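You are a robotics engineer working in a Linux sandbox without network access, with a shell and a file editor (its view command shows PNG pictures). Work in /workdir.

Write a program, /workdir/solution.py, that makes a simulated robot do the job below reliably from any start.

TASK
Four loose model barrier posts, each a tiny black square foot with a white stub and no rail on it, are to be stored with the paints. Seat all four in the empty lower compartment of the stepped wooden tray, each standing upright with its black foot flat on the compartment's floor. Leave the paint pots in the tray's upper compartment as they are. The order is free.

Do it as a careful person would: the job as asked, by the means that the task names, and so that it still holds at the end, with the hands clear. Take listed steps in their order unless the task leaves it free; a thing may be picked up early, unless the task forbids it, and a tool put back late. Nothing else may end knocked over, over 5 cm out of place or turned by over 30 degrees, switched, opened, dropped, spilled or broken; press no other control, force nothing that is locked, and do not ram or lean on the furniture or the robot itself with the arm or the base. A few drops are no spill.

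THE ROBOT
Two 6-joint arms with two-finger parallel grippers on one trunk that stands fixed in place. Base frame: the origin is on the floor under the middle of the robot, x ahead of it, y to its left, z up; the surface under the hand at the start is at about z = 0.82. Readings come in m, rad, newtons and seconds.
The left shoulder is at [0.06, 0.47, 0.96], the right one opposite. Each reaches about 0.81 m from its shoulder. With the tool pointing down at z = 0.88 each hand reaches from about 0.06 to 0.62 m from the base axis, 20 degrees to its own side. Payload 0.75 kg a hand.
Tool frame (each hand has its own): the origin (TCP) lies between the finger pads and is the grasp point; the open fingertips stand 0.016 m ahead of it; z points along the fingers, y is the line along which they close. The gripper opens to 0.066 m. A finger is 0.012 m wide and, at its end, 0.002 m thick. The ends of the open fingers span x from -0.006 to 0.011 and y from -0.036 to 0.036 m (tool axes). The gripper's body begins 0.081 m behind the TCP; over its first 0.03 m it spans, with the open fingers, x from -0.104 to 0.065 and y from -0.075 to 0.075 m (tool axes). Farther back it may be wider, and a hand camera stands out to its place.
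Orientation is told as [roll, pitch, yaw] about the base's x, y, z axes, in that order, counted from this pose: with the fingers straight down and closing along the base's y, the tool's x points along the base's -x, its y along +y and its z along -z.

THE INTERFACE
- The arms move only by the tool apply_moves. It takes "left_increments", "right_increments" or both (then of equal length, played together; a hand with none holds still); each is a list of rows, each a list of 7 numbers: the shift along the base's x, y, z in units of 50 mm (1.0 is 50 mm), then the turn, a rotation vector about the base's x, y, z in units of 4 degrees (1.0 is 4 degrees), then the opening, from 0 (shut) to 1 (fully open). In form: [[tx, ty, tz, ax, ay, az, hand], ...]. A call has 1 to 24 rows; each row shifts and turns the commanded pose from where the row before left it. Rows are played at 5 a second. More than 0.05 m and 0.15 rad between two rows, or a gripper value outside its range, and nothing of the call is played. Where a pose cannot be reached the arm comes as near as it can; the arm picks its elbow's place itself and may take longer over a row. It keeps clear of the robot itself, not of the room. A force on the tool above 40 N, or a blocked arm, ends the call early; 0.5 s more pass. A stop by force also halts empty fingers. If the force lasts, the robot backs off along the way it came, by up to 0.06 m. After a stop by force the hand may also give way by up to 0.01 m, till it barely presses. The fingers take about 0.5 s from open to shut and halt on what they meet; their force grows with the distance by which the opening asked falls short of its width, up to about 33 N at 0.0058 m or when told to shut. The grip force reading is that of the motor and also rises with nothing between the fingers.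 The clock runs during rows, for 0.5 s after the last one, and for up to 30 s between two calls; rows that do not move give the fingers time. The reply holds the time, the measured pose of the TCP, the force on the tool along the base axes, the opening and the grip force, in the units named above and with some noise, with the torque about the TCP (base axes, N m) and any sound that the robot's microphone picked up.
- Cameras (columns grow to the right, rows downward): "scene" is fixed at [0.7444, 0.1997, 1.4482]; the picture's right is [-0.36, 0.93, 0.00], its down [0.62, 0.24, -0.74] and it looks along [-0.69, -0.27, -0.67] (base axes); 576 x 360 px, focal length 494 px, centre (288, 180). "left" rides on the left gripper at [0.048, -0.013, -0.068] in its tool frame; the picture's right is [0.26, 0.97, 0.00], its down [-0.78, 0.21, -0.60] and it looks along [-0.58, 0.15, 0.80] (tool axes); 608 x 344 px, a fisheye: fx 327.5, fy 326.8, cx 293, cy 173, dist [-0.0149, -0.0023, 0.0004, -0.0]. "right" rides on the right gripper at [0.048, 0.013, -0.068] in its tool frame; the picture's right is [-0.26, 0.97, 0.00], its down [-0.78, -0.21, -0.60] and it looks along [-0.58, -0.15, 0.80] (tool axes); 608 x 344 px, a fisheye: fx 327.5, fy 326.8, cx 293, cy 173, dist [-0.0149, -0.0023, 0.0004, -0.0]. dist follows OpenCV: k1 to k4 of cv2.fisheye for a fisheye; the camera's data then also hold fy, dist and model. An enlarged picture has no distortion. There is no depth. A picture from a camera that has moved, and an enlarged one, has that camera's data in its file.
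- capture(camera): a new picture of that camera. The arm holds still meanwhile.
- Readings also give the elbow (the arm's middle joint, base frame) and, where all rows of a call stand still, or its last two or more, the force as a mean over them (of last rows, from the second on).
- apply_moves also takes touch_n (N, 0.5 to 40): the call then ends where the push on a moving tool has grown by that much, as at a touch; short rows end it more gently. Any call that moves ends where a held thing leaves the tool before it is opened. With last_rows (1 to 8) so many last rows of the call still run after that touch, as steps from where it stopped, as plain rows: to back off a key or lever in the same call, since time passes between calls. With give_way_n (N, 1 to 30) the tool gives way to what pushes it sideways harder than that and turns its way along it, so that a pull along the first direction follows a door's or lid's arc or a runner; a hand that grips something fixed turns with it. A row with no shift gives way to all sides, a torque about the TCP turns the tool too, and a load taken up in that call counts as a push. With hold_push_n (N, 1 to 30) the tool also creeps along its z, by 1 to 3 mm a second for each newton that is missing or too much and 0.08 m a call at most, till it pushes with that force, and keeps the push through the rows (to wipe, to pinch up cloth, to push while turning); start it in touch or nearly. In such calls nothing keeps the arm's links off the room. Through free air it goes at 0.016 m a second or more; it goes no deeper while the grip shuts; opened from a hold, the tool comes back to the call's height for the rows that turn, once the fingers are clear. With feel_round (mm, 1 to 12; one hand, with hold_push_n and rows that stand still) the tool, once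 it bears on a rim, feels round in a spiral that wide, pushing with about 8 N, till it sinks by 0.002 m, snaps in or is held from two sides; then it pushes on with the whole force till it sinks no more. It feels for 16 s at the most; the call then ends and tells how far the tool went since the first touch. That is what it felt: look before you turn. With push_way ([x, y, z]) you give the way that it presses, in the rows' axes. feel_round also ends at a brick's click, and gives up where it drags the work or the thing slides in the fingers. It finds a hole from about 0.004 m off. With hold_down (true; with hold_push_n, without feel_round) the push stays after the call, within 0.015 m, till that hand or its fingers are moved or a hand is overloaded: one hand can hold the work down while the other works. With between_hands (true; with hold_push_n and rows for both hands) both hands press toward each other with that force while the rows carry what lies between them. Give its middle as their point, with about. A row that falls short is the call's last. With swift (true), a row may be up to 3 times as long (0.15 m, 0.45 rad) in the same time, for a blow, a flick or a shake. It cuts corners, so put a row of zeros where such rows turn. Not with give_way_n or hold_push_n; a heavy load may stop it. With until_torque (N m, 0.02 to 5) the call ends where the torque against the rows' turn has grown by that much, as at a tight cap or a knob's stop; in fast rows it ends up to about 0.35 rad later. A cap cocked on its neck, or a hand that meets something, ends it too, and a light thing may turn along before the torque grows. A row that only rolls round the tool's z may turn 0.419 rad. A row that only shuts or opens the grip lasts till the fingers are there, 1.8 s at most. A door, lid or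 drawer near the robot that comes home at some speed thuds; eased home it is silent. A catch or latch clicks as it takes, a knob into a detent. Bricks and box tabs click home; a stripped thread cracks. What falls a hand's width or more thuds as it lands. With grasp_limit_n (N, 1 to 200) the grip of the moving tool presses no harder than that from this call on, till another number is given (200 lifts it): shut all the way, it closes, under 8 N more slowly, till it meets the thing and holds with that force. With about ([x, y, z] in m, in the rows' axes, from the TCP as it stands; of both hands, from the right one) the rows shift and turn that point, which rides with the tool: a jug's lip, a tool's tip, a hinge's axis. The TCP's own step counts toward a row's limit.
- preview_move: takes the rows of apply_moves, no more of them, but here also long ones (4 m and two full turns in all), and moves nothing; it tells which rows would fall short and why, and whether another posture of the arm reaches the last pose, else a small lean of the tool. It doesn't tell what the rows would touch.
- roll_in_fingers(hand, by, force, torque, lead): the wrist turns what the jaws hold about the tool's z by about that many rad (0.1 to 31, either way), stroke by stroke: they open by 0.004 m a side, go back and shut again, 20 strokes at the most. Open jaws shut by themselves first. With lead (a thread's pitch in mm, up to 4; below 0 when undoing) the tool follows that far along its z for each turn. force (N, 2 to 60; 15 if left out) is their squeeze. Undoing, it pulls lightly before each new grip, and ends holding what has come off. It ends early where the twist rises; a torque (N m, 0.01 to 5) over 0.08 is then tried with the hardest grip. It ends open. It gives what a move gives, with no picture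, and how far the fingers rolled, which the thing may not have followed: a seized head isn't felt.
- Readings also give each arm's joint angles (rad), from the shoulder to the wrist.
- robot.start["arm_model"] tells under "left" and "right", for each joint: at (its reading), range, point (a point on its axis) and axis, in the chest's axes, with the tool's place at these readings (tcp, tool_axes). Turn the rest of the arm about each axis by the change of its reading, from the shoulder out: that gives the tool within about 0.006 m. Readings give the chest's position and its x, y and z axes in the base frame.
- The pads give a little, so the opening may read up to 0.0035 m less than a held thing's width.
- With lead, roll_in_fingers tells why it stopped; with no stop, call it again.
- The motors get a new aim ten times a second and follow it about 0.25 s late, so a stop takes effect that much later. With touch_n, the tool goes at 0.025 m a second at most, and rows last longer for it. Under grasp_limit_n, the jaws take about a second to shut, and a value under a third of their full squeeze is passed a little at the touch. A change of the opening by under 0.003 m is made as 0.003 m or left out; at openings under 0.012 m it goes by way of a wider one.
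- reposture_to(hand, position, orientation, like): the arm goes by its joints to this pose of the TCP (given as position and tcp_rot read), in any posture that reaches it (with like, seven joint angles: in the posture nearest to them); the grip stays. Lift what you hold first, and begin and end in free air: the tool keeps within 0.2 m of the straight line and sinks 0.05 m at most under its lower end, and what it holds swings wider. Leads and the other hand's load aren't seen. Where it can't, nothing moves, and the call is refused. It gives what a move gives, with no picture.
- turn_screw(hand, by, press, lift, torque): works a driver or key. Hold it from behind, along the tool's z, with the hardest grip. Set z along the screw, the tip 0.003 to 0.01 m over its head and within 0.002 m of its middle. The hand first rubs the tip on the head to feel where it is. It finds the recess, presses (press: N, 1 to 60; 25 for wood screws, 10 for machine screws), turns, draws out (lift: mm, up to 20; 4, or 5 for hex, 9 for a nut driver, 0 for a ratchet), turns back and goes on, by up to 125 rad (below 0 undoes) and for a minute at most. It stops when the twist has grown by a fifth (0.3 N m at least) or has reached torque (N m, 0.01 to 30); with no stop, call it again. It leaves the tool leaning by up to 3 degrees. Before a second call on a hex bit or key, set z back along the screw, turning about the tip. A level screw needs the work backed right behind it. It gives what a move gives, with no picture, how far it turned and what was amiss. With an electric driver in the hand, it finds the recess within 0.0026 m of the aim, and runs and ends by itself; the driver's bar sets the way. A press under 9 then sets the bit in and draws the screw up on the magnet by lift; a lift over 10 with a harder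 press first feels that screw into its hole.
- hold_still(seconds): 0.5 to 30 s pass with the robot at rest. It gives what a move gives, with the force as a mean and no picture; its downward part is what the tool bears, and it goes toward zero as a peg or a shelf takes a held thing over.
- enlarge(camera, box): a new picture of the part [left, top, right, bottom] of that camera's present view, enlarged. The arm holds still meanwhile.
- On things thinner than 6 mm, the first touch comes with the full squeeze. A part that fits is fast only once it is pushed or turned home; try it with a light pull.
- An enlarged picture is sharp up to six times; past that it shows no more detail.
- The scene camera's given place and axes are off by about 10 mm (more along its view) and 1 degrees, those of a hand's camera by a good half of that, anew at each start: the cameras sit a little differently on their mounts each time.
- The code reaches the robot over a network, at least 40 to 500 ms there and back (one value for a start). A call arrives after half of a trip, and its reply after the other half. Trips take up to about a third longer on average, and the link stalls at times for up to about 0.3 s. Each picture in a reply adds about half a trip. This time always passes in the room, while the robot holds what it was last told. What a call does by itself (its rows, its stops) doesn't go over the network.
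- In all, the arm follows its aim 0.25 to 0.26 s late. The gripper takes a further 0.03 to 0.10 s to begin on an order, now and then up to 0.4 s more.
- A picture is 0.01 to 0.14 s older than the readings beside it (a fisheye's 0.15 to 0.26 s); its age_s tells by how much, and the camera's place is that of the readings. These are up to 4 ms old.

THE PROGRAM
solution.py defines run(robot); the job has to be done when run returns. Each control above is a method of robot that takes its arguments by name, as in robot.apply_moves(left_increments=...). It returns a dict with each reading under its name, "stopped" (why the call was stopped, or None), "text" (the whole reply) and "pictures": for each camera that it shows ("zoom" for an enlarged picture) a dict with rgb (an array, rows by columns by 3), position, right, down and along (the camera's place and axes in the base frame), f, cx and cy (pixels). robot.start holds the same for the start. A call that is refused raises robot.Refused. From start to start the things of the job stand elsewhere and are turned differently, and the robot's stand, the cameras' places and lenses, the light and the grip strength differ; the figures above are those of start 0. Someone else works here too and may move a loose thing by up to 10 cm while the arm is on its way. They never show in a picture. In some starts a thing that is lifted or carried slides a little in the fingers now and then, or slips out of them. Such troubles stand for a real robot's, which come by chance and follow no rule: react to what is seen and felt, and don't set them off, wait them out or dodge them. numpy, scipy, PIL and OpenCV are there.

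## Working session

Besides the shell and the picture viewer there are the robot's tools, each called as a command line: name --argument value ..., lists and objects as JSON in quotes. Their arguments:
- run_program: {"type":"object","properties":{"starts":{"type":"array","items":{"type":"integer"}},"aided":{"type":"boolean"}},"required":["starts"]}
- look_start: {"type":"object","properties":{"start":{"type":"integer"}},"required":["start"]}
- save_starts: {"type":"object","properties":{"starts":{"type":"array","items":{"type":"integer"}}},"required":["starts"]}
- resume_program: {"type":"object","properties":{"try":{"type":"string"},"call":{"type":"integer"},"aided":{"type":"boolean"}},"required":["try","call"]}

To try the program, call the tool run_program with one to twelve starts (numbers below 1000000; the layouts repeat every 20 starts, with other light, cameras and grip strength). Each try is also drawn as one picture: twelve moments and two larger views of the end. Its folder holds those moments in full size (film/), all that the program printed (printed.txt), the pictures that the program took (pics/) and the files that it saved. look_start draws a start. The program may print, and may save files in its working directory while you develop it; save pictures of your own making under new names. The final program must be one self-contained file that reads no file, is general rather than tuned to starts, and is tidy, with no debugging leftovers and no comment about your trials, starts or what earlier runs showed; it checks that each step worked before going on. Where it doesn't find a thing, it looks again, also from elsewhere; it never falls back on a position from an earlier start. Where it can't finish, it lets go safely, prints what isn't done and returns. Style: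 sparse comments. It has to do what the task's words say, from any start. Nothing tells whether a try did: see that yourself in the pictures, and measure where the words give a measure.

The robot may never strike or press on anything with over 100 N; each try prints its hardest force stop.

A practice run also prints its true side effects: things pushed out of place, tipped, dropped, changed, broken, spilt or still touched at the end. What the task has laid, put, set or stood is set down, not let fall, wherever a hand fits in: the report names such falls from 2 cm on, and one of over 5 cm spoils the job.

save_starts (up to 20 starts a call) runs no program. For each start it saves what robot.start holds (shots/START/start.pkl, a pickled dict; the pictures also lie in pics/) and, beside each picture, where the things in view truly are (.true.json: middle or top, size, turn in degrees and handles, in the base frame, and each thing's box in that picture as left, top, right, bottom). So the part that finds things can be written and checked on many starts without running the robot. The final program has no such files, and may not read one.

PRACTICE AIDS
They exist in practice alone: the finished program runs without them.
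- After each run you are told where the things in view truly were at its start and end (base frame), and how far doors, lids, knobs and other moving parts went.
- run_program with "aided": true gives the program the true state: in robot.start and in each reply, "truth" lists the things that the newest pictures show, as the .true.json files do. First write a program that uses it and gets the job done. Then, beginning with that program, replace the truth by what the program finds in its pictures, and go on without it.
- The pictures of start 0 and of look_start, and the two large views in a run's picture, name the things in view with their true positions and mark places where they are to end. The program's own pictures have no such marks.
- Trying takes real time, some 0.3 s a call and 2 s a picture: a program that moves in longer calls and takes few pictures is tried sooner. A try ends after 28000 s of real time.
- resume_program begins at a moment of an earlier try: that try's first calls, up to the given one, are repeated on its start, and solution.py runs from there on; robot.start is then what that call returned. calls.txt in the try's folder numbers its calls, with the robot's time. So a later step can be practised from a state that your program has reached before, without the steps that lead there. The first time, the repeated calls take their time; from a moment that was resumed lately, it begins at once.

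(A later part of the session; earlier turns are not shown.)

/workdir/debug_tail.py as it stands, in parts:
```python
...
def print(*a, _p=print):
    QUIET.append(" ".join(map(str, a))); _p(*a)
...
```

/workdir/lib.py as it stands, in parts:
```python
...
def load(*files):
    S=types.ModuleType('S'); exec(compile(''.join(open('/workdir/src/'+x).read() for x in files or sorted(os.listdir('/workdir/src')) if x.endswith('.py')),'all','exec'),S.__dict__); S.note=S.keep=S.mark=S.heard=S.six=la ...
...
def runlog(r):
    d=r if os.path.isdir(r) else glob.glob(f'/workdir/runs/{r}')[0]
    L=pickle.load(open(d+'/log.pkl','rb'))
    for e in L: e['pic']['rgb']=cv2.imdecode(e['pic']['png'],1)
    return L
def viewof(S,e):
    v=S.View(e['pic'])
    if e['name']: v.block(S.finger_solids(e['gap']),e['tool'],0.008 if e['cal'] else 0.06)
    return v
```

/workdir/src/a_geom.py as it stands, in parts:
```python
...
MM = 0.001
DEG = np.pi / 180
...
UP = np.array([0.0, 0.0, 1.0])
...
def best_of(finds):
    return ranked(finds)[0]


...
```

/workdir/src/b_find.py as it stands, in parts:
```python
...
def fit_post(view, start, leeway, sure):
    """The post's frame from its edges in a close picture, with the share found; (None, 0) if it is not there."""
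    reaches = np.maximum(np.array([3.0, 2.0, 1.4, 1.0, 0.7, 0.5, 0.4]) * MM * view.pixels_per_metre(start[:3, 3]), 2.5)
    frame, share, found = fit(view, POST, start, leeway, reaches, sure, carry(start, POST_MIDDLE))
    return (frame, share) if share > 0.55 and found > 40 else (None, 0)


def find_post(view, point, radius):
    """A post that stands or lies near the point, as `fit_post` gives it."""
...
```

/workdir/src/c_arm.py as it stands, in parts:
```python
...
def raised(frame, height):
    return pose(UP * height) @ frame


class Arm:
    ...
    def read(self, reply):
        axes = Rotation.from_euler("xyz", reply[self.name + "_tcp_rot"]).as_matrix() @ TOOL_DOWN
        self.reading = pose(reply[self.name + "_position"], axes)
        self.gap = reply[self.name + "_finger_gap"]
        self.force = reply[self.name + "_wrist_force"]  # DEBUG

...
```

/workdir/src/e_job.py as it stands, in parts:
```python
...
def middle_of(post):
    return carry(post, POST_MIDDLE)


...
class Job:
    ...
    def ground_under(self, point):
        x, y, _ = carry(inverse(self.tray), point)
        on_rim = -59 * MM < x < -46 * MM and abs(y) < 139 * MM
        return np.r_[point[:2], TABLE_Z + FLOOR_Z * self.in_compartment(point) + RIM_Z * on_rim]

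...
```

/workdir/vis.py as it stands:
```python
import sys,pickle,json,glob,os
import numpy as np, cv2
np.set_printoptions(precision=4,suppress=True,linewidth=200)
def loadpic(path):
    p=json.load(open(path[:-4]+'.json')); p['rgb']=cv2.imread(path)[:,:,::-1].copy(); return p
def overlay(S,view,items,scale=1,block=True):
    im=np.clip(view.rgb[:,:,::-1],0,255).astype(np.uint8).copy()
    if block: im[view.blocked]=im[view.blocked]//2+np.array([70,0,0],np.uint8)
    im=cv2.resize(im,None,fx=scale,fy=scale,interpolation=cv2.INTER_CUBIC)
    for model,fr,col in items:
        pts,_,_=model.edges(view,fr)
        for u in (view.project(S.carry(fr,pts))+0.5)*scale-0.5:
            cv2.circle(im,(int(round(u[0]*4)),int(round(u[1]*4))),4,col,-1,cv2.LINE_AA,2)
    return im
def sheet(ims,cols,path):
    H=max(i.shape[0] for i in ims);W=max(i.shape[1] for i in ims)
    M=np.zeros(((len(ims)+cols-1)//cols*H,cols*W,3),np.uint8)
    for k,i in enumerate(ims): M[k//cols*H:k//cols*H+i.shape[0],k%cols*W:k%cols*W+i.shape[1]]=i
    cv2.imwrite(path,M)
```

```bash
cd /workdir && cat src/b_find.py
```

```text
def finger_model(gap):
    dark = (0.2, 0.17, 0.1)
    model = Model([(corners, dark, dark) for corners in finger_solids(gap)[:2]], 0.8 * MM)
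    near_tip = model.points[:, 2] > -6 * MM
    model.points, model.tangents = model.points[near_tip], model.tangents[near_tip]
    return model


def hand_model(gap):
    body = [block_of((41, 65), (-24, 24), (-135, -69)), block_of((-115, 65), (-27, 27), (-135, -91)),
            block_of((-38, 29), (-75, 75), (-135, -80))]
    return Model([(corners, UP, UP) for corners in finger_solids(gap) + body], 5 * MM)


def post_solids():
    """Origin under the foot; y runs along the web of the stub."""
    plate, white = ((0.08, 0.15, 0.3), (0.12, 0.12, 0.08)), ((0.95, 1.15, 1.55), (0.7, 0.78, 1.0))
    rivet, stub = (0.8, 0.9, 1.15), (3.35, 18.6)
    solids = [(frustum((0, 0), (13.79, 11.86), (0, 3.35), 4), *plate),
              (block_of((-0.8, 0.8), (-4.6, 4.6), stub), *white)]
    solids += [(block_of((-2.9, 2.9), (4.6 * s, 5.64 * s), stub), *white) for s in (-1, 1)]
    return solids + [(frustum(at, (1.5, 1.25, 0.1), (3.35, 4.1, 4.6), 8), rivet, rivet)
                     for at in itertools.product((-6.15, 6.15), repeat=2)]


def tray_solids():
    """Origin under the middle; x leads from the lower compartment to the pots. The floor comes first."""
    wood, unknown = ((1.03, 1.0, 0.85), (0.75, 0.62, 0.38)), (np.nan,) * 3
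    inner = (-135.2, 135.2)
    solids = [(block_of((-55, 0.5), inner, (0, 4.1)), (0.95, 0.92, 0.78), wood[1]),
              (block_of((-55, -51.2), inner, (4.1, 15.4)), *wood),
              (block_of((0.5, 4.2), inner, (4.1, 49)), *wood),
              (block_of((4.2, 51.2), inner, (0, 40)), wood[1], wood[1]),
              (block_of((51.2, 55), inner, (0, 64.7)), *wood)]
    for s in (-1, 1):
        solids += [(block_of((-55, 0.5), (135.2 * s, 139 * s), (0, 24.6)), *wood),
                   (block_of((0.5, 55), (135.2 * s, 139 * s), (0, 64.7)), *wood)]
    for centre in LIDS / MM:
        solids += [(frustum(centre, (17, 17), (40, 82), 12), unknown, unknown),
                   (frustum(centre, (16, 16), (82, centre[2]), 16), (0.2, 0.26, 0.4), (0.13, 0.13, 0.13))]
    return solids


LIDS = MM * np.array([(27.5, y, 93) for y in (-104, -52, 0, 52, 104)])
POST, TRAY = Model(post_solids(), 1 * MM, any_edge=1.0), Model(tray_solids(), 4 * MM)
STUB = block_of((-2.9, 2.9), (-5.64, 5.64), (3.35, 18.6))
POST_MIDDLE = np.array([0, 0, 7 * MM])
FLOOR_Z, RIM_Z = 4.1 * MM, 15.4 * MM
HALF_TURN = pose(axes=turn(UP * np.pi))
TOPPLED = [turn(np.array(lean) * DEG) for lean in ((102.5, 0, 0), (0, 110.2, 0))]
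ATTITUDES = [[turn(UP * yaw * DEG) @ axes for yaw in range(0, span, 10)]
             for axes, span in zip([np.eye(3)] + TOPPLED, (180, 360, 360))]
ANY_WAY = ATTITUDES[0][::2] + ATTITUDES[1][::3] + ATTITUDES[2][::3]
TONES = np.float32([[1 / 3, -1.6], [1 / 3, 0], [1 / 3, 1.6]])  # from colours to brightness and whiteness
AREA = ((0.12, 0.72), (-0.5, 0.5))


# ---------------------------------------------------------------- finding things

def level_map(view, z, cell):
    """The picture laid out on the level z: its colours, where it is seen, and the cells' places."""
    grid = np.stack(np.meshgrid(*(np.arange(*span, cell) for span in AREA), [z], indexing="ij"), -1)[:, :, 0]
    pixels = view.project(grid)
    return sample(view.rgb / table_colour(view), pixels), view.shows(pixels), grid


def peaks_of(score, window, least):
    cells = np.argwhere((score == maximum_filter(score, window)) & (score > least))
    return sorted(map(tuple, cells), key=lambda cell: -score[cell])


def fit_tray(view, prior, leeway):
    """The tray's frame near the prior with the share of its edges found; (None, 0) if it is not there."""
    frame, share, found = fit(view, TRAY, prior, leeway, (8, 5, 3, 2.5), 0.8, view.eye)
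    return (frame, share) if share > 0.5 and found > 70 else (None, 0)


def find_tray(view):
    """Looks for the row of dark lids, then fits the whole tray there."""
    cell = 2 * MM
    colours, seen, grid = level_map(view, TABLE_Z + LIDS[0, 2], cell)
    dark = np.where(seen, np.clip((0.55 - colours[..., 0]) / 0.25, 0, 1), 0.3).astype(np.float32)
    spots = cv2.GaussianBlur(dark, (0, 0), 8 * MM / cell) - cv2.GaussianBlur(dark, (0, 0), 20 * MM / cell)
    yaws = np.arange(-60, 61, 3) * DEG
    cells = np.stack(np.meshgrid(*map(np.arange, spots.shape), indexing="ij")[::-1], -1)
    scores = []
    for yaw in yaws:
        along = np.array([np.cos(yaw), -np.sin(yaw)]) * 26 * MM / cell
        scores.append(sum(sample(spots, cells + k * along) * (-0.8 if k % 2 else 1) for k in range(-5, 6)))
    fits = [(None, 0)]
    for k, row, column in peaks_of(np.array(scores), (9, 15, 15), 0.1)[:4]:
        axes = turn(UP * yaws[k])
        fits.append(fit_tray(view, pose(grid[row, column] - axes @ LIDS[2], axes), spread(12 * MM, 3 * DEG)))
    return best_of(fits)


def post_spots(view):
    """Places on the table that look like a small dark and white thing on a plain ground, best first."""
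    cell = 1.5 * MM
    colours, seen, grid = level_map(view, TABLE_Z + POST_MIDDLE[2], cell)
    colours[~seen] = 1
    ground = cv2.medianBlur(np.clip(colours * 120, 0, 255).astype(np.uint8), 41) / np.float32(120)
    odd = np.clip(np.abs(colours - ground).sum(2) / 0.8, 0, 1)
    odd = np.maximum(odd, np.clip((colours[..., 2] - colours[..., 0]) / 0.25, 0, 1) * (ground[..., 0] > 0.6))
    blob = cv2.GaussianBlur(odd, (0, 0), 7 * MM / cell) - cv2.GaussianBlur(odd, (0, 0), 16 * MM / cell)
    near = np.ones((17, 17), np.uint8)
    dark = cv2.erode(colours[..., 0], near) < 0.45
    white = cv2.dilate(np.where(colours[..., 2] > 1.12 * colours[..., 0], colours[..., 2], 0), near) > 0.7
    return [grid[at] - POST_MIDDLE for at in peaks_of(np.where(seen, blob, 0), 15, 0.17) if dark[at] and white[at]]


def resting(axes, point):
    """The frame of a post with these axes that rests with its middle over the point."""
    return pose(point - np.r_[(axes @ POST_MIDDLE)[:2], (POST.corners @ axes[2]).min()], axes)


def settled(post, level):
    """The nearest frame in which the post rests on level ground, or None if it leans on something."""
    ups = [UP] + [axes[2] * flip for axes in TOPPLED for flip in ((1, 1, 1), (-1, -1, 1))] + [-UP]
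    up = max((post[:3, :3] @ up for up in ups), key=lambda up: up[2])
    if up[2] < np.cos(10 * DEG):
        return None
    return resting(turn(np.cross(up, UP)) @ post[:3, :3], np.r_[carry(post, POST_MIDDLE)[:2], level])


def facing(view, point, size, cell):
    """An undistorted cut of the view round the point, in colours relative to the table's."""
    along = unit(point - view.eye)
    right = unit(np.cross(view.axes[1], along))
    cut = View(dict(rgb=np.zeros((size, size, 3)), position=view.eye, right=right, down=np.cross(along, right),
                    along=along, f=np.linalg.norm(point - view.eye) / cell, cx=size / 2, cy=size / 2))
    cut.grid = cut.rays(np.stack(np.meshgrid(np.arange(size), np.arange(size)), -1))
    pixels = view.project(view.eye + cut.grid)
    cut.rgb = sample(view.blurred(0.4 * cell * view.pixels_per_metre(point)), pixels) / table_colour(view)
    cut.rgb[~view.shows(pixels)] = 1
    return cut


def match_post(view, point, radius, attitudes):
    """The post, resting near the point in one of the attitudes, that best matches the picture: (frame, likeness)."""
    cell, size = 0.6 * MM, 60
    middle = point + POST_MIDDLE
    wide, small = facing(view, middle, size + 2 * int(radius / cell) + 10, cell), facing(view, middle, size, cell)
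    blur = max(0.8, 0.6 / (cell * view.pixels_per_metre(point)))
    matches = []
    for axes in attitudes:
        frame = resting(axes, point)
        drawn = POST.cast(frame, view, small.grid.reshape(-1, 3))[1].reshape(size, size, 3)
        drawn = cv2.GaussianBlur(drawn.astype(np.float32), (0, 0), blur)
        scores = cv2.matchTemplate(wide.rgb @ TONES, drawn @ TONES, cv2.TM_CCOEFF_NORMED)
        _, likeness, _, corner = cv2.minMaxLoc(scores)
        matches.append((pose(wide.on_level(np.array(corner) + (size - 1) / 2, middle[2]) - middle) @ frame, likeness))
    return best_of(matches)


def fit_post(view, start, leeway, sure):
    """The post's frame from its edges in a close picture, with the share found; (None, 0) if it is not there."""
    reaches = np.maximum(np.array([3.0, 2.0, 1.4, 1.0, 0.7, 0.5, 0.4]) * MM * view.pixels_per_metre(start[:3, 3]), 2.5)
    frame, share, found = fit(view, POST, start, leeway, reaches, sure, carry(start, POST_MIDDLE))
    return (frame, share) if share > 0.55 and found > 40 else (None, 0)


def find_post(view, point, radius):
    """A post that stands or lies near the point, as `fit_post` gives it."""
    matches = ranked(match_post(view, point, radius, attitudes) for attitudes in ATTITUDES)
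    best = (None, 0)
    for sure, (start, likeness) in itertools.product((0, 0.7), matches):
        if best[1] < 0.7 and likeness > max(0.35, matches[0][1] - 0.12):
            best = best_of([best, fit_post(view, start, spread(6 * MM, 4 * DEG), sure)])
    return best


def has_rail(view, point):
    """Whether the vivid blue of a barrier rail lies across this place."""
    red, green, blue = facing(view, point, 36, 1 * MM).rgb.transpose(2, 0, 1)
    return np.mean((blue > 0.5) & (blue > 2 * green) & (blue > 6 * red)) > 0.08
```

```bash
cd /workdir && cat src/c_arm.py src/d_plan.py
```

```text
# ---------------------------------------------------------------- arms

TIP = np.array([3.5, 0, 16]) * MM


class Trouble(Exception):
    """A step did not work out."""


def tool_pose(position, yaw=0.0, lean=0.0):
    """Fingers down, turned by yaw, their tips swung ahead by lean."""
    return pose(position, turn(UP * yaw) @ turn([0, -lean, 0]) @ TOOL_DOWN)


def raised(frame, height):
    return pose(UP * height) @ frame


class Arm:
    """One arm with its camera. Its poses are true ones: the readings plus the error last seen."""

    JOINTS = [0, 1, 3, 4, 5, 6]
    PLAY = np.array([3.0, 19.0, 8.0, 3.0, 4.0, 3.0]) * 1e-3  # how far each joint trails its command
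    WRIST = np.array([0, 0, -0.2])
    REACH = 0.59  # from shoulder to wrist
    OPEN = 0.066

    def __init__(self, robot, name):
        self.robot, self.name = robot, name
        self.side = 1 if name == "left" else -1
        model = robot.start["arm_model"][name]
        chest = pose(robot.start["chest position"], np.array(robot.start["chest axes"]).T)
        self.home, self.limits = (np.array(model[key])[self.JOINTS] for key in ("at", "range"))
        self.points = carry(chest, np.array(model["point"])[self.JOINTS])
        self.axes = unit(np.array(model["axis"])[self.JOINTS]) @ chest[:3, :3].T
        self.rest = chest @ pose(model["tcp"], Rotation.from_matrix(np.array(model["tool_axes"]).T).as_matrix())
        self.lead, self.error = np.zeros(6), np.zeros(6)
        self.opening = 1.0
        self.read(robot.start)
        self.lens = View(robot.start["pictures"][name])
        self.told_mount = self.mount = inverse(self.reading) @ pose(self.lens.eye, self.lens.axes.T)
        self.calibrated = False

    def read(self, reply):
        axes = Rotation.from_euler("xyz", reply[self.name + "_tcp_rot"]).as_matrix() @ TOOL_DOWN
        self.reading = pose(reply[self.name + "_position"], axes)
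        self.gap = reply[self.name + "_finger_gap"]
        self.force = reply[self.name + "_wrist_force"]  # DEBUG

    def holds(self):
        return self.opening == 0 and self.gap > 1.5 * MM

    @property
    def tool(self):
        return nudged(self.reading, self.error)

    def to_wrist(self, tool):
        return carry(nudged(tool, -self.error), self.WRIST) - self.points[1]

    def within_reach(self, tool):
        offset = self.to_wrist(tool)
        excess = max(0, np.hypot(*offset[:2]) - np.sqrt(self.REACH ** 2 - offset[2] ** 2))
        return pose(-excess * unit(offset * [1, 1, 0])) @ tool

    def forward(self, joints):
        """The tool's reading at these joint angles, and the Jacobian."""
        frame, axes, points = np.eye(4), [], []
        for axis, point, rotation in zip(self.axes, self.points, turn(self.axes * (joints - self.home)[:, None])):
            axes.append(frame[:3, :3] @ axis)
            points.append(carry(frame, point))
            frame = frame @ pose(point - rotation @ point, rotation)
        frame = frame @ self.rest
        return frame, np.c_[np.cross(axes, frame[:3, 3] - np.array(points)), axes].T

    def solve(self, reading, joints):
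        for _ in range(40):
            frame, jacobian = self.forward(joints)
            error = step_between(frame, reading)
            if np.abs(error).max() < 1e-5:
                return joints
            change = np.linalg.solve(jacobian.T @ jacobian + 1e-5 * np.eye(6), jacobian.T @ error)
            joints = joints + change * min(1, 0.4 / np.abs(change).max())
        raise Trouble(f"the {self.name} arm cannot reach")

    def posture(self, tool):
        reading, joints = nudged(tool, -self.error), self.home.copy()
        now, wanted = self.points[4] - self.points[1], self.to_wrist(tool)
        joints[0] += self.axes[0, 2] * (np.arctan2(wanted[1], wanted[0]) - np.arctan2(now[1], now[0]))
        frame, jacobian = self.forward(joints)
        joints[5] += jacobian[3:, 5] @ frame[:3, 2] * heading(inverse(frame) @ reading)
        return (self.solve(reading, joints) + np.pi) % (2 * np.pi) - np.pi

    def reaches(self, tool):
        try:
            joints = self.posture(tool)
        except Trouble:
            return False
        return bool(np.all((joints > self.limits[:, 0] + 0.15) & (joints < self.limits[:, 1] - 0.15)))

    def course(self, start, goal, stride):
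        """Joint angles along the straight line; the hand turns as it would in a move by the joints."""
        first, last = self.posture(start), self.posture(goal)
        shift = goal[:3, 3] - start[:3, 3]
        count = int(np.ceil(max(np.linalg.norm(shift) / stride, np.abs(last - first).max() / (5 * stride), 1)))
        for share in np.arange(1, count + 1) / count:
            blend = first + share * (last - first)
            yield self.solve(pose(start[:3, 3] - self.error[:3] + share * shift, self.forward(blend)[0][:3, :3]), blend)

    def play(self, rows, **options):
        """Plays rows of (shift, turn); the opening asked for goes with each."""
        for first in range(0, len(rows), 24):
            batch = [[*map(float, np.r_[row[:3] / 0.05, row[3:] / (4 * DEG)]), self.opening]
                     for row in rows[first:first + 24]]
            try:
                reply = self.robot.apply_moves(**{self.name + "_increments": batch}, **options)
            except self.robot.Refused as refusal:
                raise Trouble(f"a move of the {self.name} arm was refused: {refusal}") from refusal
            self.read(reply)
            heard(self, reply)  # DEBUG
            if reply["stopped"]:
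                self.lead = np.zeros(6)
                raise Trouble(f"the {self.name} arm was stopped: {reply['stopped']}")

    def move(self, *goals, stride=0.025):
        """Straight lines through the goals, with each joint's friction taken up as it reverses."""
        joints, lead = self.posture(self.tool), self.lead
        command, rows = self.forward(joints + lead)[0], []
        for start, goal in zip((self.tool,) + goals, goals):
            for following in self.course(start, goal, stride):
                lead = np.clip(lead + 20 * (following - joints), -self.PLAY, self.PLAY)
                joints, aim = following, self.forward(following + lead)[0]
                row, command = step_between(command, aim), aim
                parts = int(np.ceil(max(np.linalg.norm(row[:3]) / 0.045, np.linalg.norm(row[3:]) / 0.14, 1)))
                rows += [row / parts] * parts
        self.lead = lead
        self.play(rows + [np.zeros(6)])

    def set_gap(self, gap, **options):
        if abs(gap / self.OPEN - self.opening) > 0.01:
            self.opening = gap / self.OPEN
            self.play([np.zeros(6)] * 3, **options)

    def look(self, point=None, radius=0.03, masked=True):
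        """The whole picture, or an enlargement round a point."""
        if point is None:
            picture = self.robot.capture(camera=self.name)["pictures"][self.name]
        else:
            self.lens.place(self.tool @ self.mount)
            half = np.clip(radius * self.lens.pixels_per_metre(point), 40, 165)
            middle = np.clip(self.lens.project(point), half, self.lens.size - half)
            box = [int(v) for v in np.r_[middle - half, middle + half]]
            picture = self.robot.enlarge(camera=self.name, box=box)["pictures"]["zoom"]
        view = View(picture)
        self.reading = pose(view.eye, view.axes.T) @ inverse(self.told_mount)
        view.place(self.tool @ self.mount)
        if masked:
            view.block(finger_solids(self.gap), self.tool, 0.008 if self.calibrated else 0.06)
        keep("full" if point is None else "zoom", self, view, point)  # DEBUG
        return view

    def correct(self, view, seen, true):
        """Learns the readings' error from a thing whose true frame is known."""
        self.error = step_between(self.reading, true @ inverse(seen) @ self.tool)
        view.place(self.tool @ self.mount)

    def calibrate(self):
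        """Finds where the camera really sits from the open fingertips in its picture."""
        seen, share, _ = fit(self.look(masked=False), finger_model(self.gap), self.tool, spread(10 * MM, 0.5 * DEG),
                             (8, 5, 3, 2.5, 2.5), 0.9, carry(self.tool, TIP))
        note("calib", self.name, round(share, 2), six(step_between(np.eye(4), inverse(seen) @ self.tool)))  # DEBUG
        if share > 0.8:
            self.mount, self.calibrated = inverse(seen) @ self.tool @ self.mount, True


# ---------------------------------------------------------------- planning

JAWS = 26 * MM
CARRY = 32 * MM
BACKED_OFF = pose((8 * MM, 0, -38 * MM))  # in the tool's frame; the camera keeps the post in view
HAND = hand_model(JAWS)
WALLS, STUB_AND_FOOT = Model(tray_solids()[1:], 5 * MM), Model(post_solids()[:4], 3 * MM)
PLATFORM = Model([(block_of((-100, 165), (-600, 600), (800, 830)), UP, UP)], 50 * MM)


def clearance(tool, obstacles, held=None):
    """How near the hand, and the post that it holds, come to the obstacles; and its body to the table."""
    parts = [(HAND, tool)] + ([] if held is None else [(STUB_AND_FOOT, tool @ held)])
    gaps = [carry(tool, HAND.corners[HAND.corners[:, 2] < 0])[:, 2].min() - TABLE_Z]
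    for (part, here), (thing, there) in itertools.product(parts, obstacles):
        gaps += [thing.distance(there, carry(here, part.points)), part.distance(here, carry(there, thing.points))]
    return min(gaps)


def pose_cost(arm, tool, obstacles, held=None):
    """Grows as the arm stretches and as the hand comes near things; infinite where it cannot go."""
    if max(np.linalg.norm(arm.to_wrist(near)) for near in (raised(tool, CARRY), tool @ BACKED_OFF)) > arm.REACH:
        return np.inf
    gap = min(clearance(tool, obstacles, held), clearance(tool @ BACKED_OFF, obstacles) - 4 * MM)
    if gap < 2 * MM or not arm.reaches(tool):
        return np.inf
    stretch = max(0, np.linalg.norm(arm.to_wrist(tool)) - 0.54) / 0.03
    return stretch ** 2 + (max(0, 13 * MM - gap) / (4 * MM)) ** 2


def cheapest(options, further_cost):
    """The (cost, option) with the least total; the further cost is worked out only where it could matter."""
    best = (np.inf, None)
    for cost, option in sorted(options, key=lambda entry: entry[0]):
        if cost >= best[0]:
            break
        best = min(best, (cost + further_cost(option), option), key=lambda entry: entry[0])
    return best


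def grasps(post):
    """Tool poses that take the post by its stub, each with a cost."""
    for quarter, lean in itertools.product(range(4), np.arange(-84, 85, 6) * DEG):
        axes = post[:3, :3] @ tool_pose((0, 0, 0), quarter * np.pi / 2, lean)[:3, :3]
        if abs(axes[2, 1]) > 0.4 or -axes[2, 2] < np.cos(45 * DEG):
            continue
        tip = carry(post, (0, 0, 13 * MM)) + 3 * MM * axes[:, 2]
        tip[2] = max(tip[2], carry(post, POST.corners)[:, 2].min() + 1.2 * MM + 5 * MM * abs(axes[2, 0]))
        habit = ((lean - 16 * DEG) / (16 * DEG)) ** 2 if tilt(post) < 20 * DEG else 0
        yield habit + 3 * (quarter % 2), pose(tip - axes @ TIP, axes)


def plan_release(arm, held, tray, obstacles):
    """Where to set the held post down, as (cost, its frame in the tray's).

    A post that cannot go into the compartment in this grip is stood on the table before the tray,
    if need be on an edge of its foot, from which it rocks upright.
    """
    square = turn(UP * (np.pi / 2 - np.arctan2(held[1, 1], held[1, 0])))
    options = []
    for yaw in np.arange(-40, 41, 20) * DEG:
        axes, turning = turn(UP * yaw), (yaw / (45 * DEG)) ** 2
        options += [(turning + (0.11 - arm.side * y) / 0.06, pose((-27 * MM, y, FLOOR_Z), axes @ square))
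                    for y in np.linspace(-110, 110, 23) * MM]
        options += [(25 + turning + abs(y + tray[1, 3]) / 0.03 + (rock / (10 * DEG)) ** 2,
                     resting(axes @ turn([0, rock, 0]) @ square, np.array([-0.12, y, 0])))
                    for y in np.linspace(-0.15, 0.15, 7) for rock in np.arange(-30, 31, 10) * DEG]
    return cheapest(options, lambda spot: pose_cost(arm, tray @ spot @ inverse(held), obstacles, held))


def plan_grasp(arms, post, tray, obstacles, failed):
    """The best way to take the post, as (cost, (arm, the post's frame in the tool's)); shuns what has failed."""
    options = []
    for (cost, tool), arm in itertools.product(grasps(post), arms):
        repeats = sum(arm is other and np.all(np.abs(step_between(tool, tried)) < spread(10 * MM, 10 * DEG))
                      for other, tried in failed)
        options.append((cost + 8 * repeats + pose_cost(arm, tool, obstacles), (arm, inverse(tool) @ post)))
    return cheapest(options, lambda option: plan_release(*option, tray, obstacles)[0])
```

```bash
cd /workdir && cat src/e_job.py; cat debug_tail.py; cat build.py; cat e7.py
```

```text
# ---------------------------------------------------------------- the job

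COUNT = 4
GRIP_N = 14
FLIGHT_Z = TABLE_Z + 0.14
PARK = ((0.24, 0.40, 1.06), -5)
SWEEP = [((0.26, 0.05, 1.06), -3), ((0.25, 0.05, 1.06), -20), ((0.33, 0.15, 1.06), -5), ((0.25, 0.22, 1.06), -15),
         ((0.40, 0.25, 1.06), -5), ((0.30, 0.34, 1.06), -15), ((0.47, 0.34, 1.06), 0)]
CLOSER_SWEEP = [((x - 0.02, y + 0.04, z - 0.04), lean - 4) for (x, y, z), lean in SWEEP]


def station(arm, position, lean):
    return tool_pose(np.multiply(position, (1, arm.side, 1)), 0, lean * DEG)


def middle_of(post):
    return carry(post, POST_MIDDLE)


def apart(a, b):
    return np.linalg.norm((a - b)[:2])


class Job:
    def __init__(self, robot):
        self.robot = robot
        self.arms = [Arm(robot, name) for name in ("left", "right")]
        self.tray, self.tray_in_doubt = None, True
        self.posts = []  # frames of the posts that are not being handled
        self.lost = []  # places where a post was last seen
        self.failed = []  # (arm, tool pose) of the grips that ended in trouble

    def obstacles(self, without=None):
        things = [(PLATFORM, np.eye(4))] + [(STUB_AND_FOOT, post) for post in self.posts if post is not without]
        return things + ([] if self.tray is None else [(WALLS, self.tray)])

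    def in_compartment(self, point):
        x, y, _ = carry(inverse(self.tray), point)
        return -46 * MM < x < 0 and abs(y) < 131 * MM

    def ground_under(self, point):
        x, y, _ = carry(inverse(self.tray), point)
        on_rim = -59 * MM < x < -46 * MM and abs(y) < 139 * MM
        return np.r_[point[:2], TABLE_Z + FLOOR_Z * self.in_compartment(point) + RIM_Z * on_rim]

    def seated(self, post):
        return tilt(post) < 4 * DEG and self.in_compartment(post[:3, 3])

    def loose(self):
        return [post for post in self.posts if not self.seated(post)]

    # ------------------------------------------------------------ moving about

    def fly(self, arm, goal):
        """Takes the empty hand to the goal above everything on the table."""
        over = [arm.within_reach(raised(end, FLIGHT_Z - end[2, 3])) for end in (arm.tool, goal) if end[2, 3] < FLIGHT_Z]
        arm.move(*over, goal, stride=0.035)

    def park(self, arm):
        goal = station(arm, *PARK)
        if np.linalg.norm(arm.tool[:3, 3] - goal[:3, 3]) > 0.04:
            self.fly(arm, goal)

    def travel(self, arm, goal):
        self.park(self.arms[arm is self.arms[0]])
        self.fly(arm, goal)

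    def convey(self, arm, goal, held):
        """Carries the post to the goal as low as is clear, straight or round the tray's corner."""
        start, obstacles, across = arm.tool, self.obstacles(), self.tray[:3, 0]
        shift = across * (across @ (goal - start)[:3, 3])
        routes = [(start, goal), (start, pose(shift) @ start, goal), (start, pose(-shift) @ goal, goal)]
        for lift, route in itertools.product((0, 0.01, 0.035, 0.085), routes):
            stops = [arm.within_reach(raised(stop, lift)) for stop in route]
            if all(clearance(nudged(arm.forward(joints)[0], arm.error), obstacles, held) > 10 * MM
                   for leg in zip(stops, stops[1:]) for joints in arm.course(*leg, 0.01)):
                break
        note("  convey", lift, len(route))  # DEBUG
        arm.move(*(stops + [goal] if lift else route[1:]), stride=0.02)

    # ------------------------------------------------------------ looking

    def overlook(self, arm, tool):
        self.travel(arm, arm.within_reach(tool))
        arm.set_gap(arm.OPEN)
        if not arm.calibrated:
            arm.calibrate()
        return arm.look()

    def prepare(self, arm):
        """Calibrates the hand's camera and, where the tray is known, the arm's readings."""
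        for stand in SWEEP:
            if not arm.calibrated:
                self.anchor(arm, self.overlook(arm, station(arm, *stand)))

    def locate_tray(self):
        """The scene camera gives a hint; a hand's camera has to see the tray itself."""
        for arm in self.arms:
            self.park(arm)
        scene = View(self.robot.capture(camera="scene")["pictures"]["scene"])
        hint, _ = find_tray(scene)
        note("scene tray", hint, _); keep("scene", None, scene)  # DEBUG
        for stand, arm in itertools.product(SWEEP, self.arms):
            view = self.overlook(arm, station(arm, *stand))
            seen, share = (None, 0) if hint is None else fit_tray(view, hint, spread(12 * MM, 3 * DEG))
            if share < 0.7:
                seen, share = best_of([(seen, share), find_tray(view)])
            note("hand tray", seen, share)  # DEBUG
            if share > 0.55:
                agreed = hint is not None and abs(heading(hint) - heading(seen)) < 8 * DEG
                axes = turn(UP * heading(hint if agreed else seen))
                centre = view.eye + axes @ seen[:3, :3].T @ (seen[:3, 3] - view.eye)
                self.tray, self.tray_in_doubt = pose(np.r_[centre[:2], TABLE_Z], axes), False
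                arm.correct(view, seen, self.tray)
                return
        raise Trouble("the tray was not found")

    def anchor(self, arm, view):
        """Corrects the arm's readings by the tray, if the picture shows it."""
        seen, share = fit_tray(view, self.tray, spread(7 * MM, 2.5 * DEG))
        if seen is not None:
            before = arm.error  # DEBUG
            arm.correct(view, seen, self.tray)
            note("  anchor", round(share, 2), "change", six(arm.error - before), "error", six(arm.error))  # DEBUG
        else: note("  anchor failed")  # DEBUG
        return seen is not None

    def new_spots(self, view, hints, least_likeness):
        """Likely places of posts in the picture, best first; each known post accounts for the one nearest to it."""
        matches = [match_post(view, self.ground_under(spot), 20 * MM, ANY_WAY) for spot in hints + post_spots(view)
                   if view.shows(view.project(self.ground_under(spot) + POST_MIDDLE), 8)]
        spots = []
        for match, likeness in ranked(matches):
            if likeness > least_likeness and all(apart(middle_of(match), spot) > 15 * MM for spot in spots):
                spots.append(self.ground_under(middle_of(match)))
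        for post in self.posts:
            gaps = [apart(middle_of(post), spot) for spot in spots]
            if min(gaps, default=1) < 35 * MM:
                del spots[np.argmin(gaps)]
        return spots

    def scan(self, arm, tool, hints, least_likeness):
        view = self.overlook(arm, tool)
        self.anchor(arm, view)
        for spot in self.new_spots(view, hints, least_likeness):
            if len(self.posts) == COUNT:
                return
            close = arm.look(spot + POST_MIDDLE, 0.04)
            post = None if has_rail(close, spot + POST_MIDDLE) else find_post(close, spot, 12 * MM)[0]
            note("  spot", spot, post)  # DEBUG
            if post is not None and not self.knows(middle_of(post)):
                rest = settled(post, self.ground_under(middle_of(post))[2])
                self.posts.append(post if rest is None or tilt(post) > 4 * DEG > tilt(rest) else rest)

    def knows(self, point):
        return any(apart(middle_of(post), point) < 15 * MM for post in self.posts)

    def survey(self):
        """Finds the posts afresh: first where they were, then over the whole table."""
        hints = self.lost + [middle_of(post) for post in self.posts]
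        self.posts, self.lost = [], []
        for hint in hints:
            if len(self.posts) < COUNT and not self.knows(hint):
                arm = self.arms[int(hint[1] < 0)]
                self.scan(arm, tool_pose(np.r_[hint[0] - 0.11, hint[1], 1.03], 0, -3 * DEG), hints, 0.62)
        for stands, least_likeness in ((SWEEP[:3], 0.62), (SWEEP[3:], 0.62), (CLOSER_SWEEP, 0.5)):
            for arm, stand in itertools.product(self.arms, stands):
                if len(self.posts) < COUNT:
                    self.scan(arm, station(arm, *stand), hints, least_likeness)

    def sight(self, arm, post, radius):
        """Measures the post from close by; at rest it also shows the arm where the ground is."""
        view = arm.look(middle_of(post), radius + 18 * MM)
        seen, share = fit_post(view, post, spread(radius / 3, 3 * DEG), 0.7)
        if share < 0.65:
            seen, share = best_of([(seen, share), find_post(view, self.ground_under(middle_of(post)), radius)])
        if seen is None:
            raise Trouble("a post is not where it was expected")
        seen = max(seen, seen @ HALF_TURN, key=lambda frame: frame[:3, 0] @ post[:3, 0])
        note("  sight", round(share, 2), six(step_between(post, seen))); mark(POST, seen)  # DEBUG
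        rest = settled(seen, self.ground_under(middle_of(seen))[2])
        if rest is None:
            return seen
        arm.correct(view, seen, rest)
        return rest

    def in_hand(self, arm, held):
        """The held post's frame in the tool's, as it is now: it can only slide and pitch between the pads."""
        if not arm.holds():
            raise Trouble("the post is no longer between the fingers")
        view = arm.look(middle_of(arm.tool @ held), 26 * MM)
        view.place(arm.mount)
        view.up = UP @ arm.tool[:3, :3]
        seen, share = fit_post(view, held, spread(np.array([4, 0.7, 4]) * MM, np.array([1, 12, 1]) * DEG), 0.72)
        if seen is None:
            raise Trouble("the post is not seen between the fingers")
        note("  held", round(share, 2), six(step_between(held, seen)), "gap", arm.gap); mark(POST, seen)  # DEBUG
        return seen

    def take_bearings(self, arm, held):
        """Corrects the readings by what shows of the tray past the held post."""
        view = arm.look()
        view.block([POST.corners], arm.tool @ held, 0.02)
        found = self.anchor(arm, view)
        mark(TRAY, self.tray)  # DEBUG
        return found

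    # ------------------------------------------------------------ handling

    def choose(self):
        """The next post with the arm and grip for it; a crowded post waits for its neighbours to go."""
        arms, best = [arm for arm in self.arms if arm.calibrated], (np.inf, None, None)
        for post in self.loose():
            if best[0] > 3:
                cost, way = plan_grasp(arms, post, self.tray, self.obstacles(post), self.failed)
                best = min(best, (cost, post, way), key=lambda entry: entry[0])
        if best[1] is None:
            raise Trouble("no loose post can be taken")
        note("choose", best[1], round(best[0], 1), best[2][0].name, "lean", round(-np.degrees(np.arcsin(best[2][1][0, 2]))), "narrow", abs(best[2][1][1, 0]) > 0.7)  # DEBUG
        return best[1], *best[2]

    def reach_for(self, arm, post, held):
        """Sets the open fingers round the stub."""
        arm.set_gap(JAWS)
        self.travel(arm, post @ inverse(held) @ BACKED_OFF)
        seen = self.sight(arm, post, 20 * MM)
        step = step_between(post, seen)
        if np.linalg.norm(step[:3]) > 18 * MM or np.linalg.norm(step[3:]) > 12 * DEG:
            raise Trouble("a post has moved")
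        goal = seen @ inverse(held)
        arm.move(goal @ pose(0.65 * BACKED_OFF[:3, 3]), raised(goal, 1.5 * MM), stride=0.01)
        for _ in range(6):
            seen = self.sight(arm, seen, 8 * MM)
            goal = seen @ inverse(held)
            miss = step_between(np.eye(4), inverse(arm.tool) @ goal)
            note("  miss", six(miss))  # DEBUG
            if np.all(np.abs(miss) < spread(np.array([1.6, 2.2, 1.8]) * MM, 3.5 * DEG)):
                return seen
            arm.move(goal, stride=0.005)
        raise Trouble("the fingers could not be set round the post")

    def take(self, arm, held):
        arm.set_gap(0, grasp_limit_n=GRIP_N)
        width = np.ptp(carry(held, STUB)[:, 1])
        note("  shut", arm.gap, width)  # DEBUG
        if not width - 4 * MM < arm.gap < width + 1.5 * MM:
            raise Trouble("the fingers did not shut on the stub")
        arm.move(raised(arm.tool, CARRY), stride=0.01)
        return self.in_hand(arm, held)

    def target(self, arm, held):
        cost, spot = plan_release(arm, held, self.tray, self.obstacles())
        if spot is None:
            raise Trouble("there is no place to set the post down")
        note("target", spot, round(cost, 1))  # DEBUG
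        return self.tray @ spot

    def touch_down(self, arm, goal):
        """Lowers the hand past the goal until the ground holds it up."""
        goal, shortfall = raised(goal, -2.5 * MM), 0
        for _ in range(7):
            arm.move(goal, stride=0.004)
            shortfall += arm.tool[2, 3] - goal[2, 3]
            note("  down", six(step_between(goal, arm.tool)), arm.force)  # DEBUG
            if shortfall > 3.5 * MM:
                break
            goal = raised(arm.tool, -3 * MM)

    def bring(self, arm, held):
        """Sets the held post on its place; returns the frame that it has there."""
        short = pose(self.tray[:3, :3] @ (-12 * MM, 0, CARRY - FLOOR_Z))
        spot = self.target(arm, held)
        self.convey(arm, short @ spot @ inverse(held), held)
        if not self.take_bearings(arm, held) and self.in_compartment(spot[:3, 3]):
            self.tray_in_doubt = True
            raise Trouble("the tray is not where it was expected")
        for _ in range(3):
            before, held = held, self.in_hand(arm, held)
            if np.any(np.abs(step_between(before, held)) > spread(3 * MM, 4 * DEG)):
                spot = self.target(arm, held)
                self.convey(arm, raised(spot @ inverse(held), CARRY - FLOOR_Z), held)
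            goal = spot @ inverse(held)
            arm.move(raised(goal, max(20 * MM, arm.tool[2, 3] - goal[2, 3] - 5 * MM)), raised(goal, 9 * MM), stride=0.01)
            self.take_bearings(arm, held)
            held = self.in_hand(arm, held)
            note("  miss", six(step_between(arm.tool @ held, spot)))  # DEBUG
            self.touch_down(arm, spot @ inverse(held))
            self.take_bearings(arm, held)
            miss = step_between(arm.tool @ self.in_hand(arm, held), spot)
            note("  miss", six(miss))  # DEBUG
            if np.all(np.abs(miss) < spread(np.array([8, 7, 5]) * MM, np.array([7, 7, 15]) * DEG)):
                return resting(turn(UP * heading(spot)), self.ground_under(middle_of(spot)))
            arm.move(raised(arm.tool, CARRY - FLOOR_Z), stride=0.01)
        raise Trouble("the post could not be set down level")

    def let_go(self, arm):
        arm.set_gap(JAWS)
        arm.move(arm.within_reach(arm.tool @ BACKED_OFF), stride=0.01)

    def put_back(self, arm, post, held):
        """Sets a post that cannot be seated down where it was taken."""
        try:
            goal = post @ inverse(held)
            if apart(goal[:3, 3], arm.tool[:3, 3]) > 15 * MM:
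                self.convey(arm, raised(goal, CARRY), held)
            self.touch_down(arm, raised(goal, 8 * MM))
        except Trouble as trouble:
            print(f"While putting a post back: {trouble}.")

    def shift_one(self):
        post, arm, held = self.choose()
        self.posts = [other for other in self.posts if other is not post]
        try:
            post = self.reach_for(arm, post, held)
            spot = self.bring(arm, self.take(arm, held))
            self.let_go(arm)
            self.posts.append(self.sight(arm, spot, 12 * MM))
        except Trouble:
            self.failed.append((arm, post @ inverse(held)))
            if arm.holds():
                self.put_back(arm, post, held)
            self.lost.append(carry(arm.tool, TIP))
            self.let_go(arm)
            raise

    def work(self):
        """Goes on until a fresh look finds no loose post; any trouble leads to a fresh look, too."""
        for _ in range(12):
            try:
                if self.tray_in_doubt:
                    self.locate_tray()
                for arm in self.arms:
                    self.prepare(arm)
                self.survey()
                note("survey", *self.posts)  # DEBUG
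                if not self.loose():
                    return
                for _ in range(2 * COUNT):
                    if self.loose():
                        self.shift_one()
            except Trouble as trouble:
                print(f"Looking again: {trouble}.")

    def finish(self):
        for arm in self.arms:
            try:
                self.park(arm)
            except Trouble as trouble:
                print(f"Not parked: {trouble}.")
        seated = len(self.posts) - len(self.loose())
        if seated == COUNT:
            print("All four posts stand in the tray's lower compartment.")
        else:
            print(f"Not done: {seated} of {COUNT} posts are seated, {len(self.loose())} could not be seated "
                  f"and {COUNT - len(self.posts)} were not found.")


def run(robot):
    job = Job(robot)
    job.work()
    job.finish()


import pickle, time, traceback
LOG = []
STATE = {"t": 0, "truth": None, "calls": 0}
def six(s):
    return "[" + " ".join(f"{v:.1f}" for v in np.r_[s[:3] * 1e3, np.degrees(s[3:])]) + "]"
def fmt(x):
    if isinstance(x, np.ndarray) and x.shape == (4, 4):
        return f"<{x[0,3]*1e3:.0f} {x[1,3]*1e3:.0f} {x[2,3]*1e3:.0f} h{np.degrees(heading(x)):.0f} t{np.degrees(tilt(x)):.1f}>"
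    if isinstance(x, np.ndarray):
        return str((x * 1e3).round().astype(int))
    return f"{x:.4g}" if isinstance(x, float) else str(x)
QUIET = []
def note(*a):
    QUIET.append(" ".join([f"{STATE['t']:.0f}s v{len(LOG)-1}", *map(fmt, a)]))
def print(*a, _p=print):
    QUIET.append(" ".join(map(str, a))); _p(*a)
def keep(tag, arm, view, point=None):
    pic = dict(png=cv2.imencode(".png", view.rgb.astype(np.uint8))[1], position=view.eye, right=view.axes[0], down=view.axes[1], along=view.axes[2], f=view.focal[0], fy=view.focal[1], cx=view.centre[0] + .5, cy=view.centre[1] + .5, dist=view.dist, model="fisheye" if view.dist is not None else "")
    LOG.append(dict(tag=tag, pic=pic, name=arm and arm.name, tool=arm and arm.tool, gap=arm and arm.gap, error=arm and arm.error, cal=arm and arm.calibrated, point=point, marks=[], t=STATE["t"], view=view))
    if len(LOG) > 1: LOG[-2].pop("view", None)
def mark(model, frame):
    v = LOG[-1]["view"]
    LOG[-1]["marks"].append(v.project(carry(frame, model.edges(v, frame)[0])))
def heard(arm, reply):
    STATE["t"] = reply["t"]
    extra = [l for l in reply["text"].splitlines() if "sound" in l or "heard" in l]
    if extra or reply["stopped"]: note("  !!", reply["stopped"], *extra)
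_run = run
def run(robot):
    t0 = time.process_time()
    try:
        _run(robot)
    except Exception:
        traceback.print_exc()
        print(traceback.format_exc())
    print("cpu", round(time.process_time() - t0))
    LOG[-1].pop("view", None)
    open("notes.txt", "w").write("\n".join(QUIET) + "\n")
    pickle.dump(LOG, open("log.pkl", "wb"))
import sys,os
src=''.join(open('/workdir/src/'+f).read() for f in sorted(os.listdir('/workdir/src')) if f.endswith('.py'))
if 'final' in sys.argv:
    src=''.join(l for l in src.splitlines(True) if not l.rstrip().endswith('# DEBUG'))
else:
    src+=open('/workdir/debug_tail.py').read()
    for f in sys.argv[1:]: src+=open(f).read()
compile(src,'solution.py','exec')
open('/workdir/solution.py','w').write(src)
print(len(src.splitlines()),'lines')

_bring = Job.bring
STATE["drops"] = None
def bring(self, arm, held):
    if STATE["drops"]:
        where, axis, angle = STATE["drops"].pop(0)
        if where != "here":
            spot = self.target(arm, held)
            back = {"tray": -6, "wall": -27}[where]
            self.convey(arm, pose(self.tray[:3, :3] @ (back * MM, 0, CARRY - FLOOR_Z)) @ spot @ inverse(held), held)
        for k in (1, 0.85, 0.7):
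            t = raised(arm.tool, 0.0 if axis[1] else 0.012) @ pose(axes=turn(np.array(axis) * angle * k * DEG))
            if arm.reaches(t) and clearance(t, self.obstacles(), held) > 6 * MM:
                note("DROP", where, axis, angle * k)
                arm.move(t, stride=0.02)
                arm.set_gap(JAWS)
                raise Trouble("dropped on purpose")
    return _bring(self, arm, held)
Job.bring = bring
_run0 = _run
def _run(robot):
    pick = int(robot.start["left_position"][0] * 1e4) % 3
    STATE["drops"] = [[("wall", (0, 1, 0), 0), ("here", (1, 0, 0), -55), ("tray", (1, 0, 0), 55)],
                      [("tray", (1, 0, 0), -55), ("wall", (0, 1, 0), 10), ("here", (1, 0, 0), 55)],
                      [("here", (1, 0, 0), -55), ("tray", (0, 1, 0), 50), ("wall", (0, 1, 0), -10)]][pick]
    _run0(robot)
```

```bash
cd /workdir && cp -r src src_bak2 && python3 - <<'EOF'
import re
p='src/b_find.py'; s=open(p).read()
s=s.replace('''def fit_post(view, start, leeway, sure):''','''def fit_post(view, start, leeway, sure, least=0.55):''')
s=s.replace('''if share > 0.55 and found > 40 else''','''if share > least and found > 40 else''')
open(p,'w').write(s)
p='src/e_job.py'; s=open(p).read()
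s=s.replace('''        if share < 0.65:
            seen, share = best_of([(seen, share), find_post(view, self.ground_under(middle_of(post)), radius)])
''','''        for rise in (0, 8 * MM, -8 * MM):
            if share < 0.65:
                point = self.ground_under(middle_of(post)) + rise * UP
                seen, share = best_of([(seen, share), find_post(view, point, radius)])
''')
s=s.replace('''np.array([1, 12, 1]) * DEG), 0.72)''','''np.array([1, 12, 1]) * DEG), 0.72, 0.45)''')
s=s.replace('''raised(goal, 1.5 * MM), stride=0.01)''','''raised(goal, 5 * MM), stride=0.01)''')
open(p,'w').write(s)
EOF
python3 build.py; cat lib.py; grep -n "v29\|v30\|v31" runs/015_start1/notes.txt
```

```text
1178 lines
import types,os
from vis import *
def load(*files):
    S=types.ModuleType('S'); exec(compile(''.join(open('/workdir/src/'+x).read() for x in files or sorted(os.listdir('/workdir/src')) if x.endswith('.py')),'all','exec'),S.__dict__); S.note=S.keep=S.mark=S.heard=S.six=lambda *a:None; return S
def truth(s,root='shots'):
    posts={};tray=None
    for c in ['scene','left','right']:
        for t in json.load(open(f'{root}/{s}/pics/000_{c}.true.json'))['things']:
            if t['name']=='barrier post': posts[tuple(t['centre'])]=t['yaw']
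            if t['name']=='paint rack front row': tray=np.array(t['top'])+[0.0255,0,-0.004]
    return posts,tray

def runlog(r):
    d=r if os.path.isdir(r) else glob.glob(f'/workdir/runs/{r}')[0]
    L=pickle.load(open(d+'/log.pkl','rb'))
    for e in L: e['pic']['rgb']=cv2.imdecode(e['pic']['png'],1)
    return L
def viewof(S,e):
    v=S.View(e['pic'])
    if e['name']: v.block(S.finger_solids(e['gap']),e['tool'],0.008 if e['cal'] else 0.06)
    return v
41:153s v29   spot [ 388 -182  820] <387 -182 822 h71 t0.3>
42:153s v29 survey <332 2 820 h38 t0.0> <372 201 820 h93 t0.0> <463 -90 824 h0 t0.0> <387 -182 820 h71 t0.0>
43:153s v29 choose <332 2 820 h38 t0.0> 0.4 left lean 18 narrow False
45:199s v31   anchor 0.77 change [-1.0 0.6 -1.2 0.1 0.4 0.2] error [-0.0 3.6 7.3 2.7 -0.3 -2.4]
```

```bash
cd /workdir && cat > q40.py <<'EOF'
from lib import *
import time
S=load(); MM=1e-3
L=runlog('015_start1'); e=L[30]; v=viewof(S,e)
p=np.array([.332,.002,.82])
for rise in (0,8,-8):
    t=time.process_time()
    f,sh=S.find_post(v,p+np.array([0,0,rise*MM]),20*MM)
    print(rise,sh,None if f is None else (f[:3,3]*1e3).round(1),time.process_time()-t)
EOF
python3 q40.py
```

```text
0 0 None 7.239843193999999
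8 0.8592291269722135 [343.    2.4 831.3] 0.8706721179999999
-8 0 None 6.758755340999999
```

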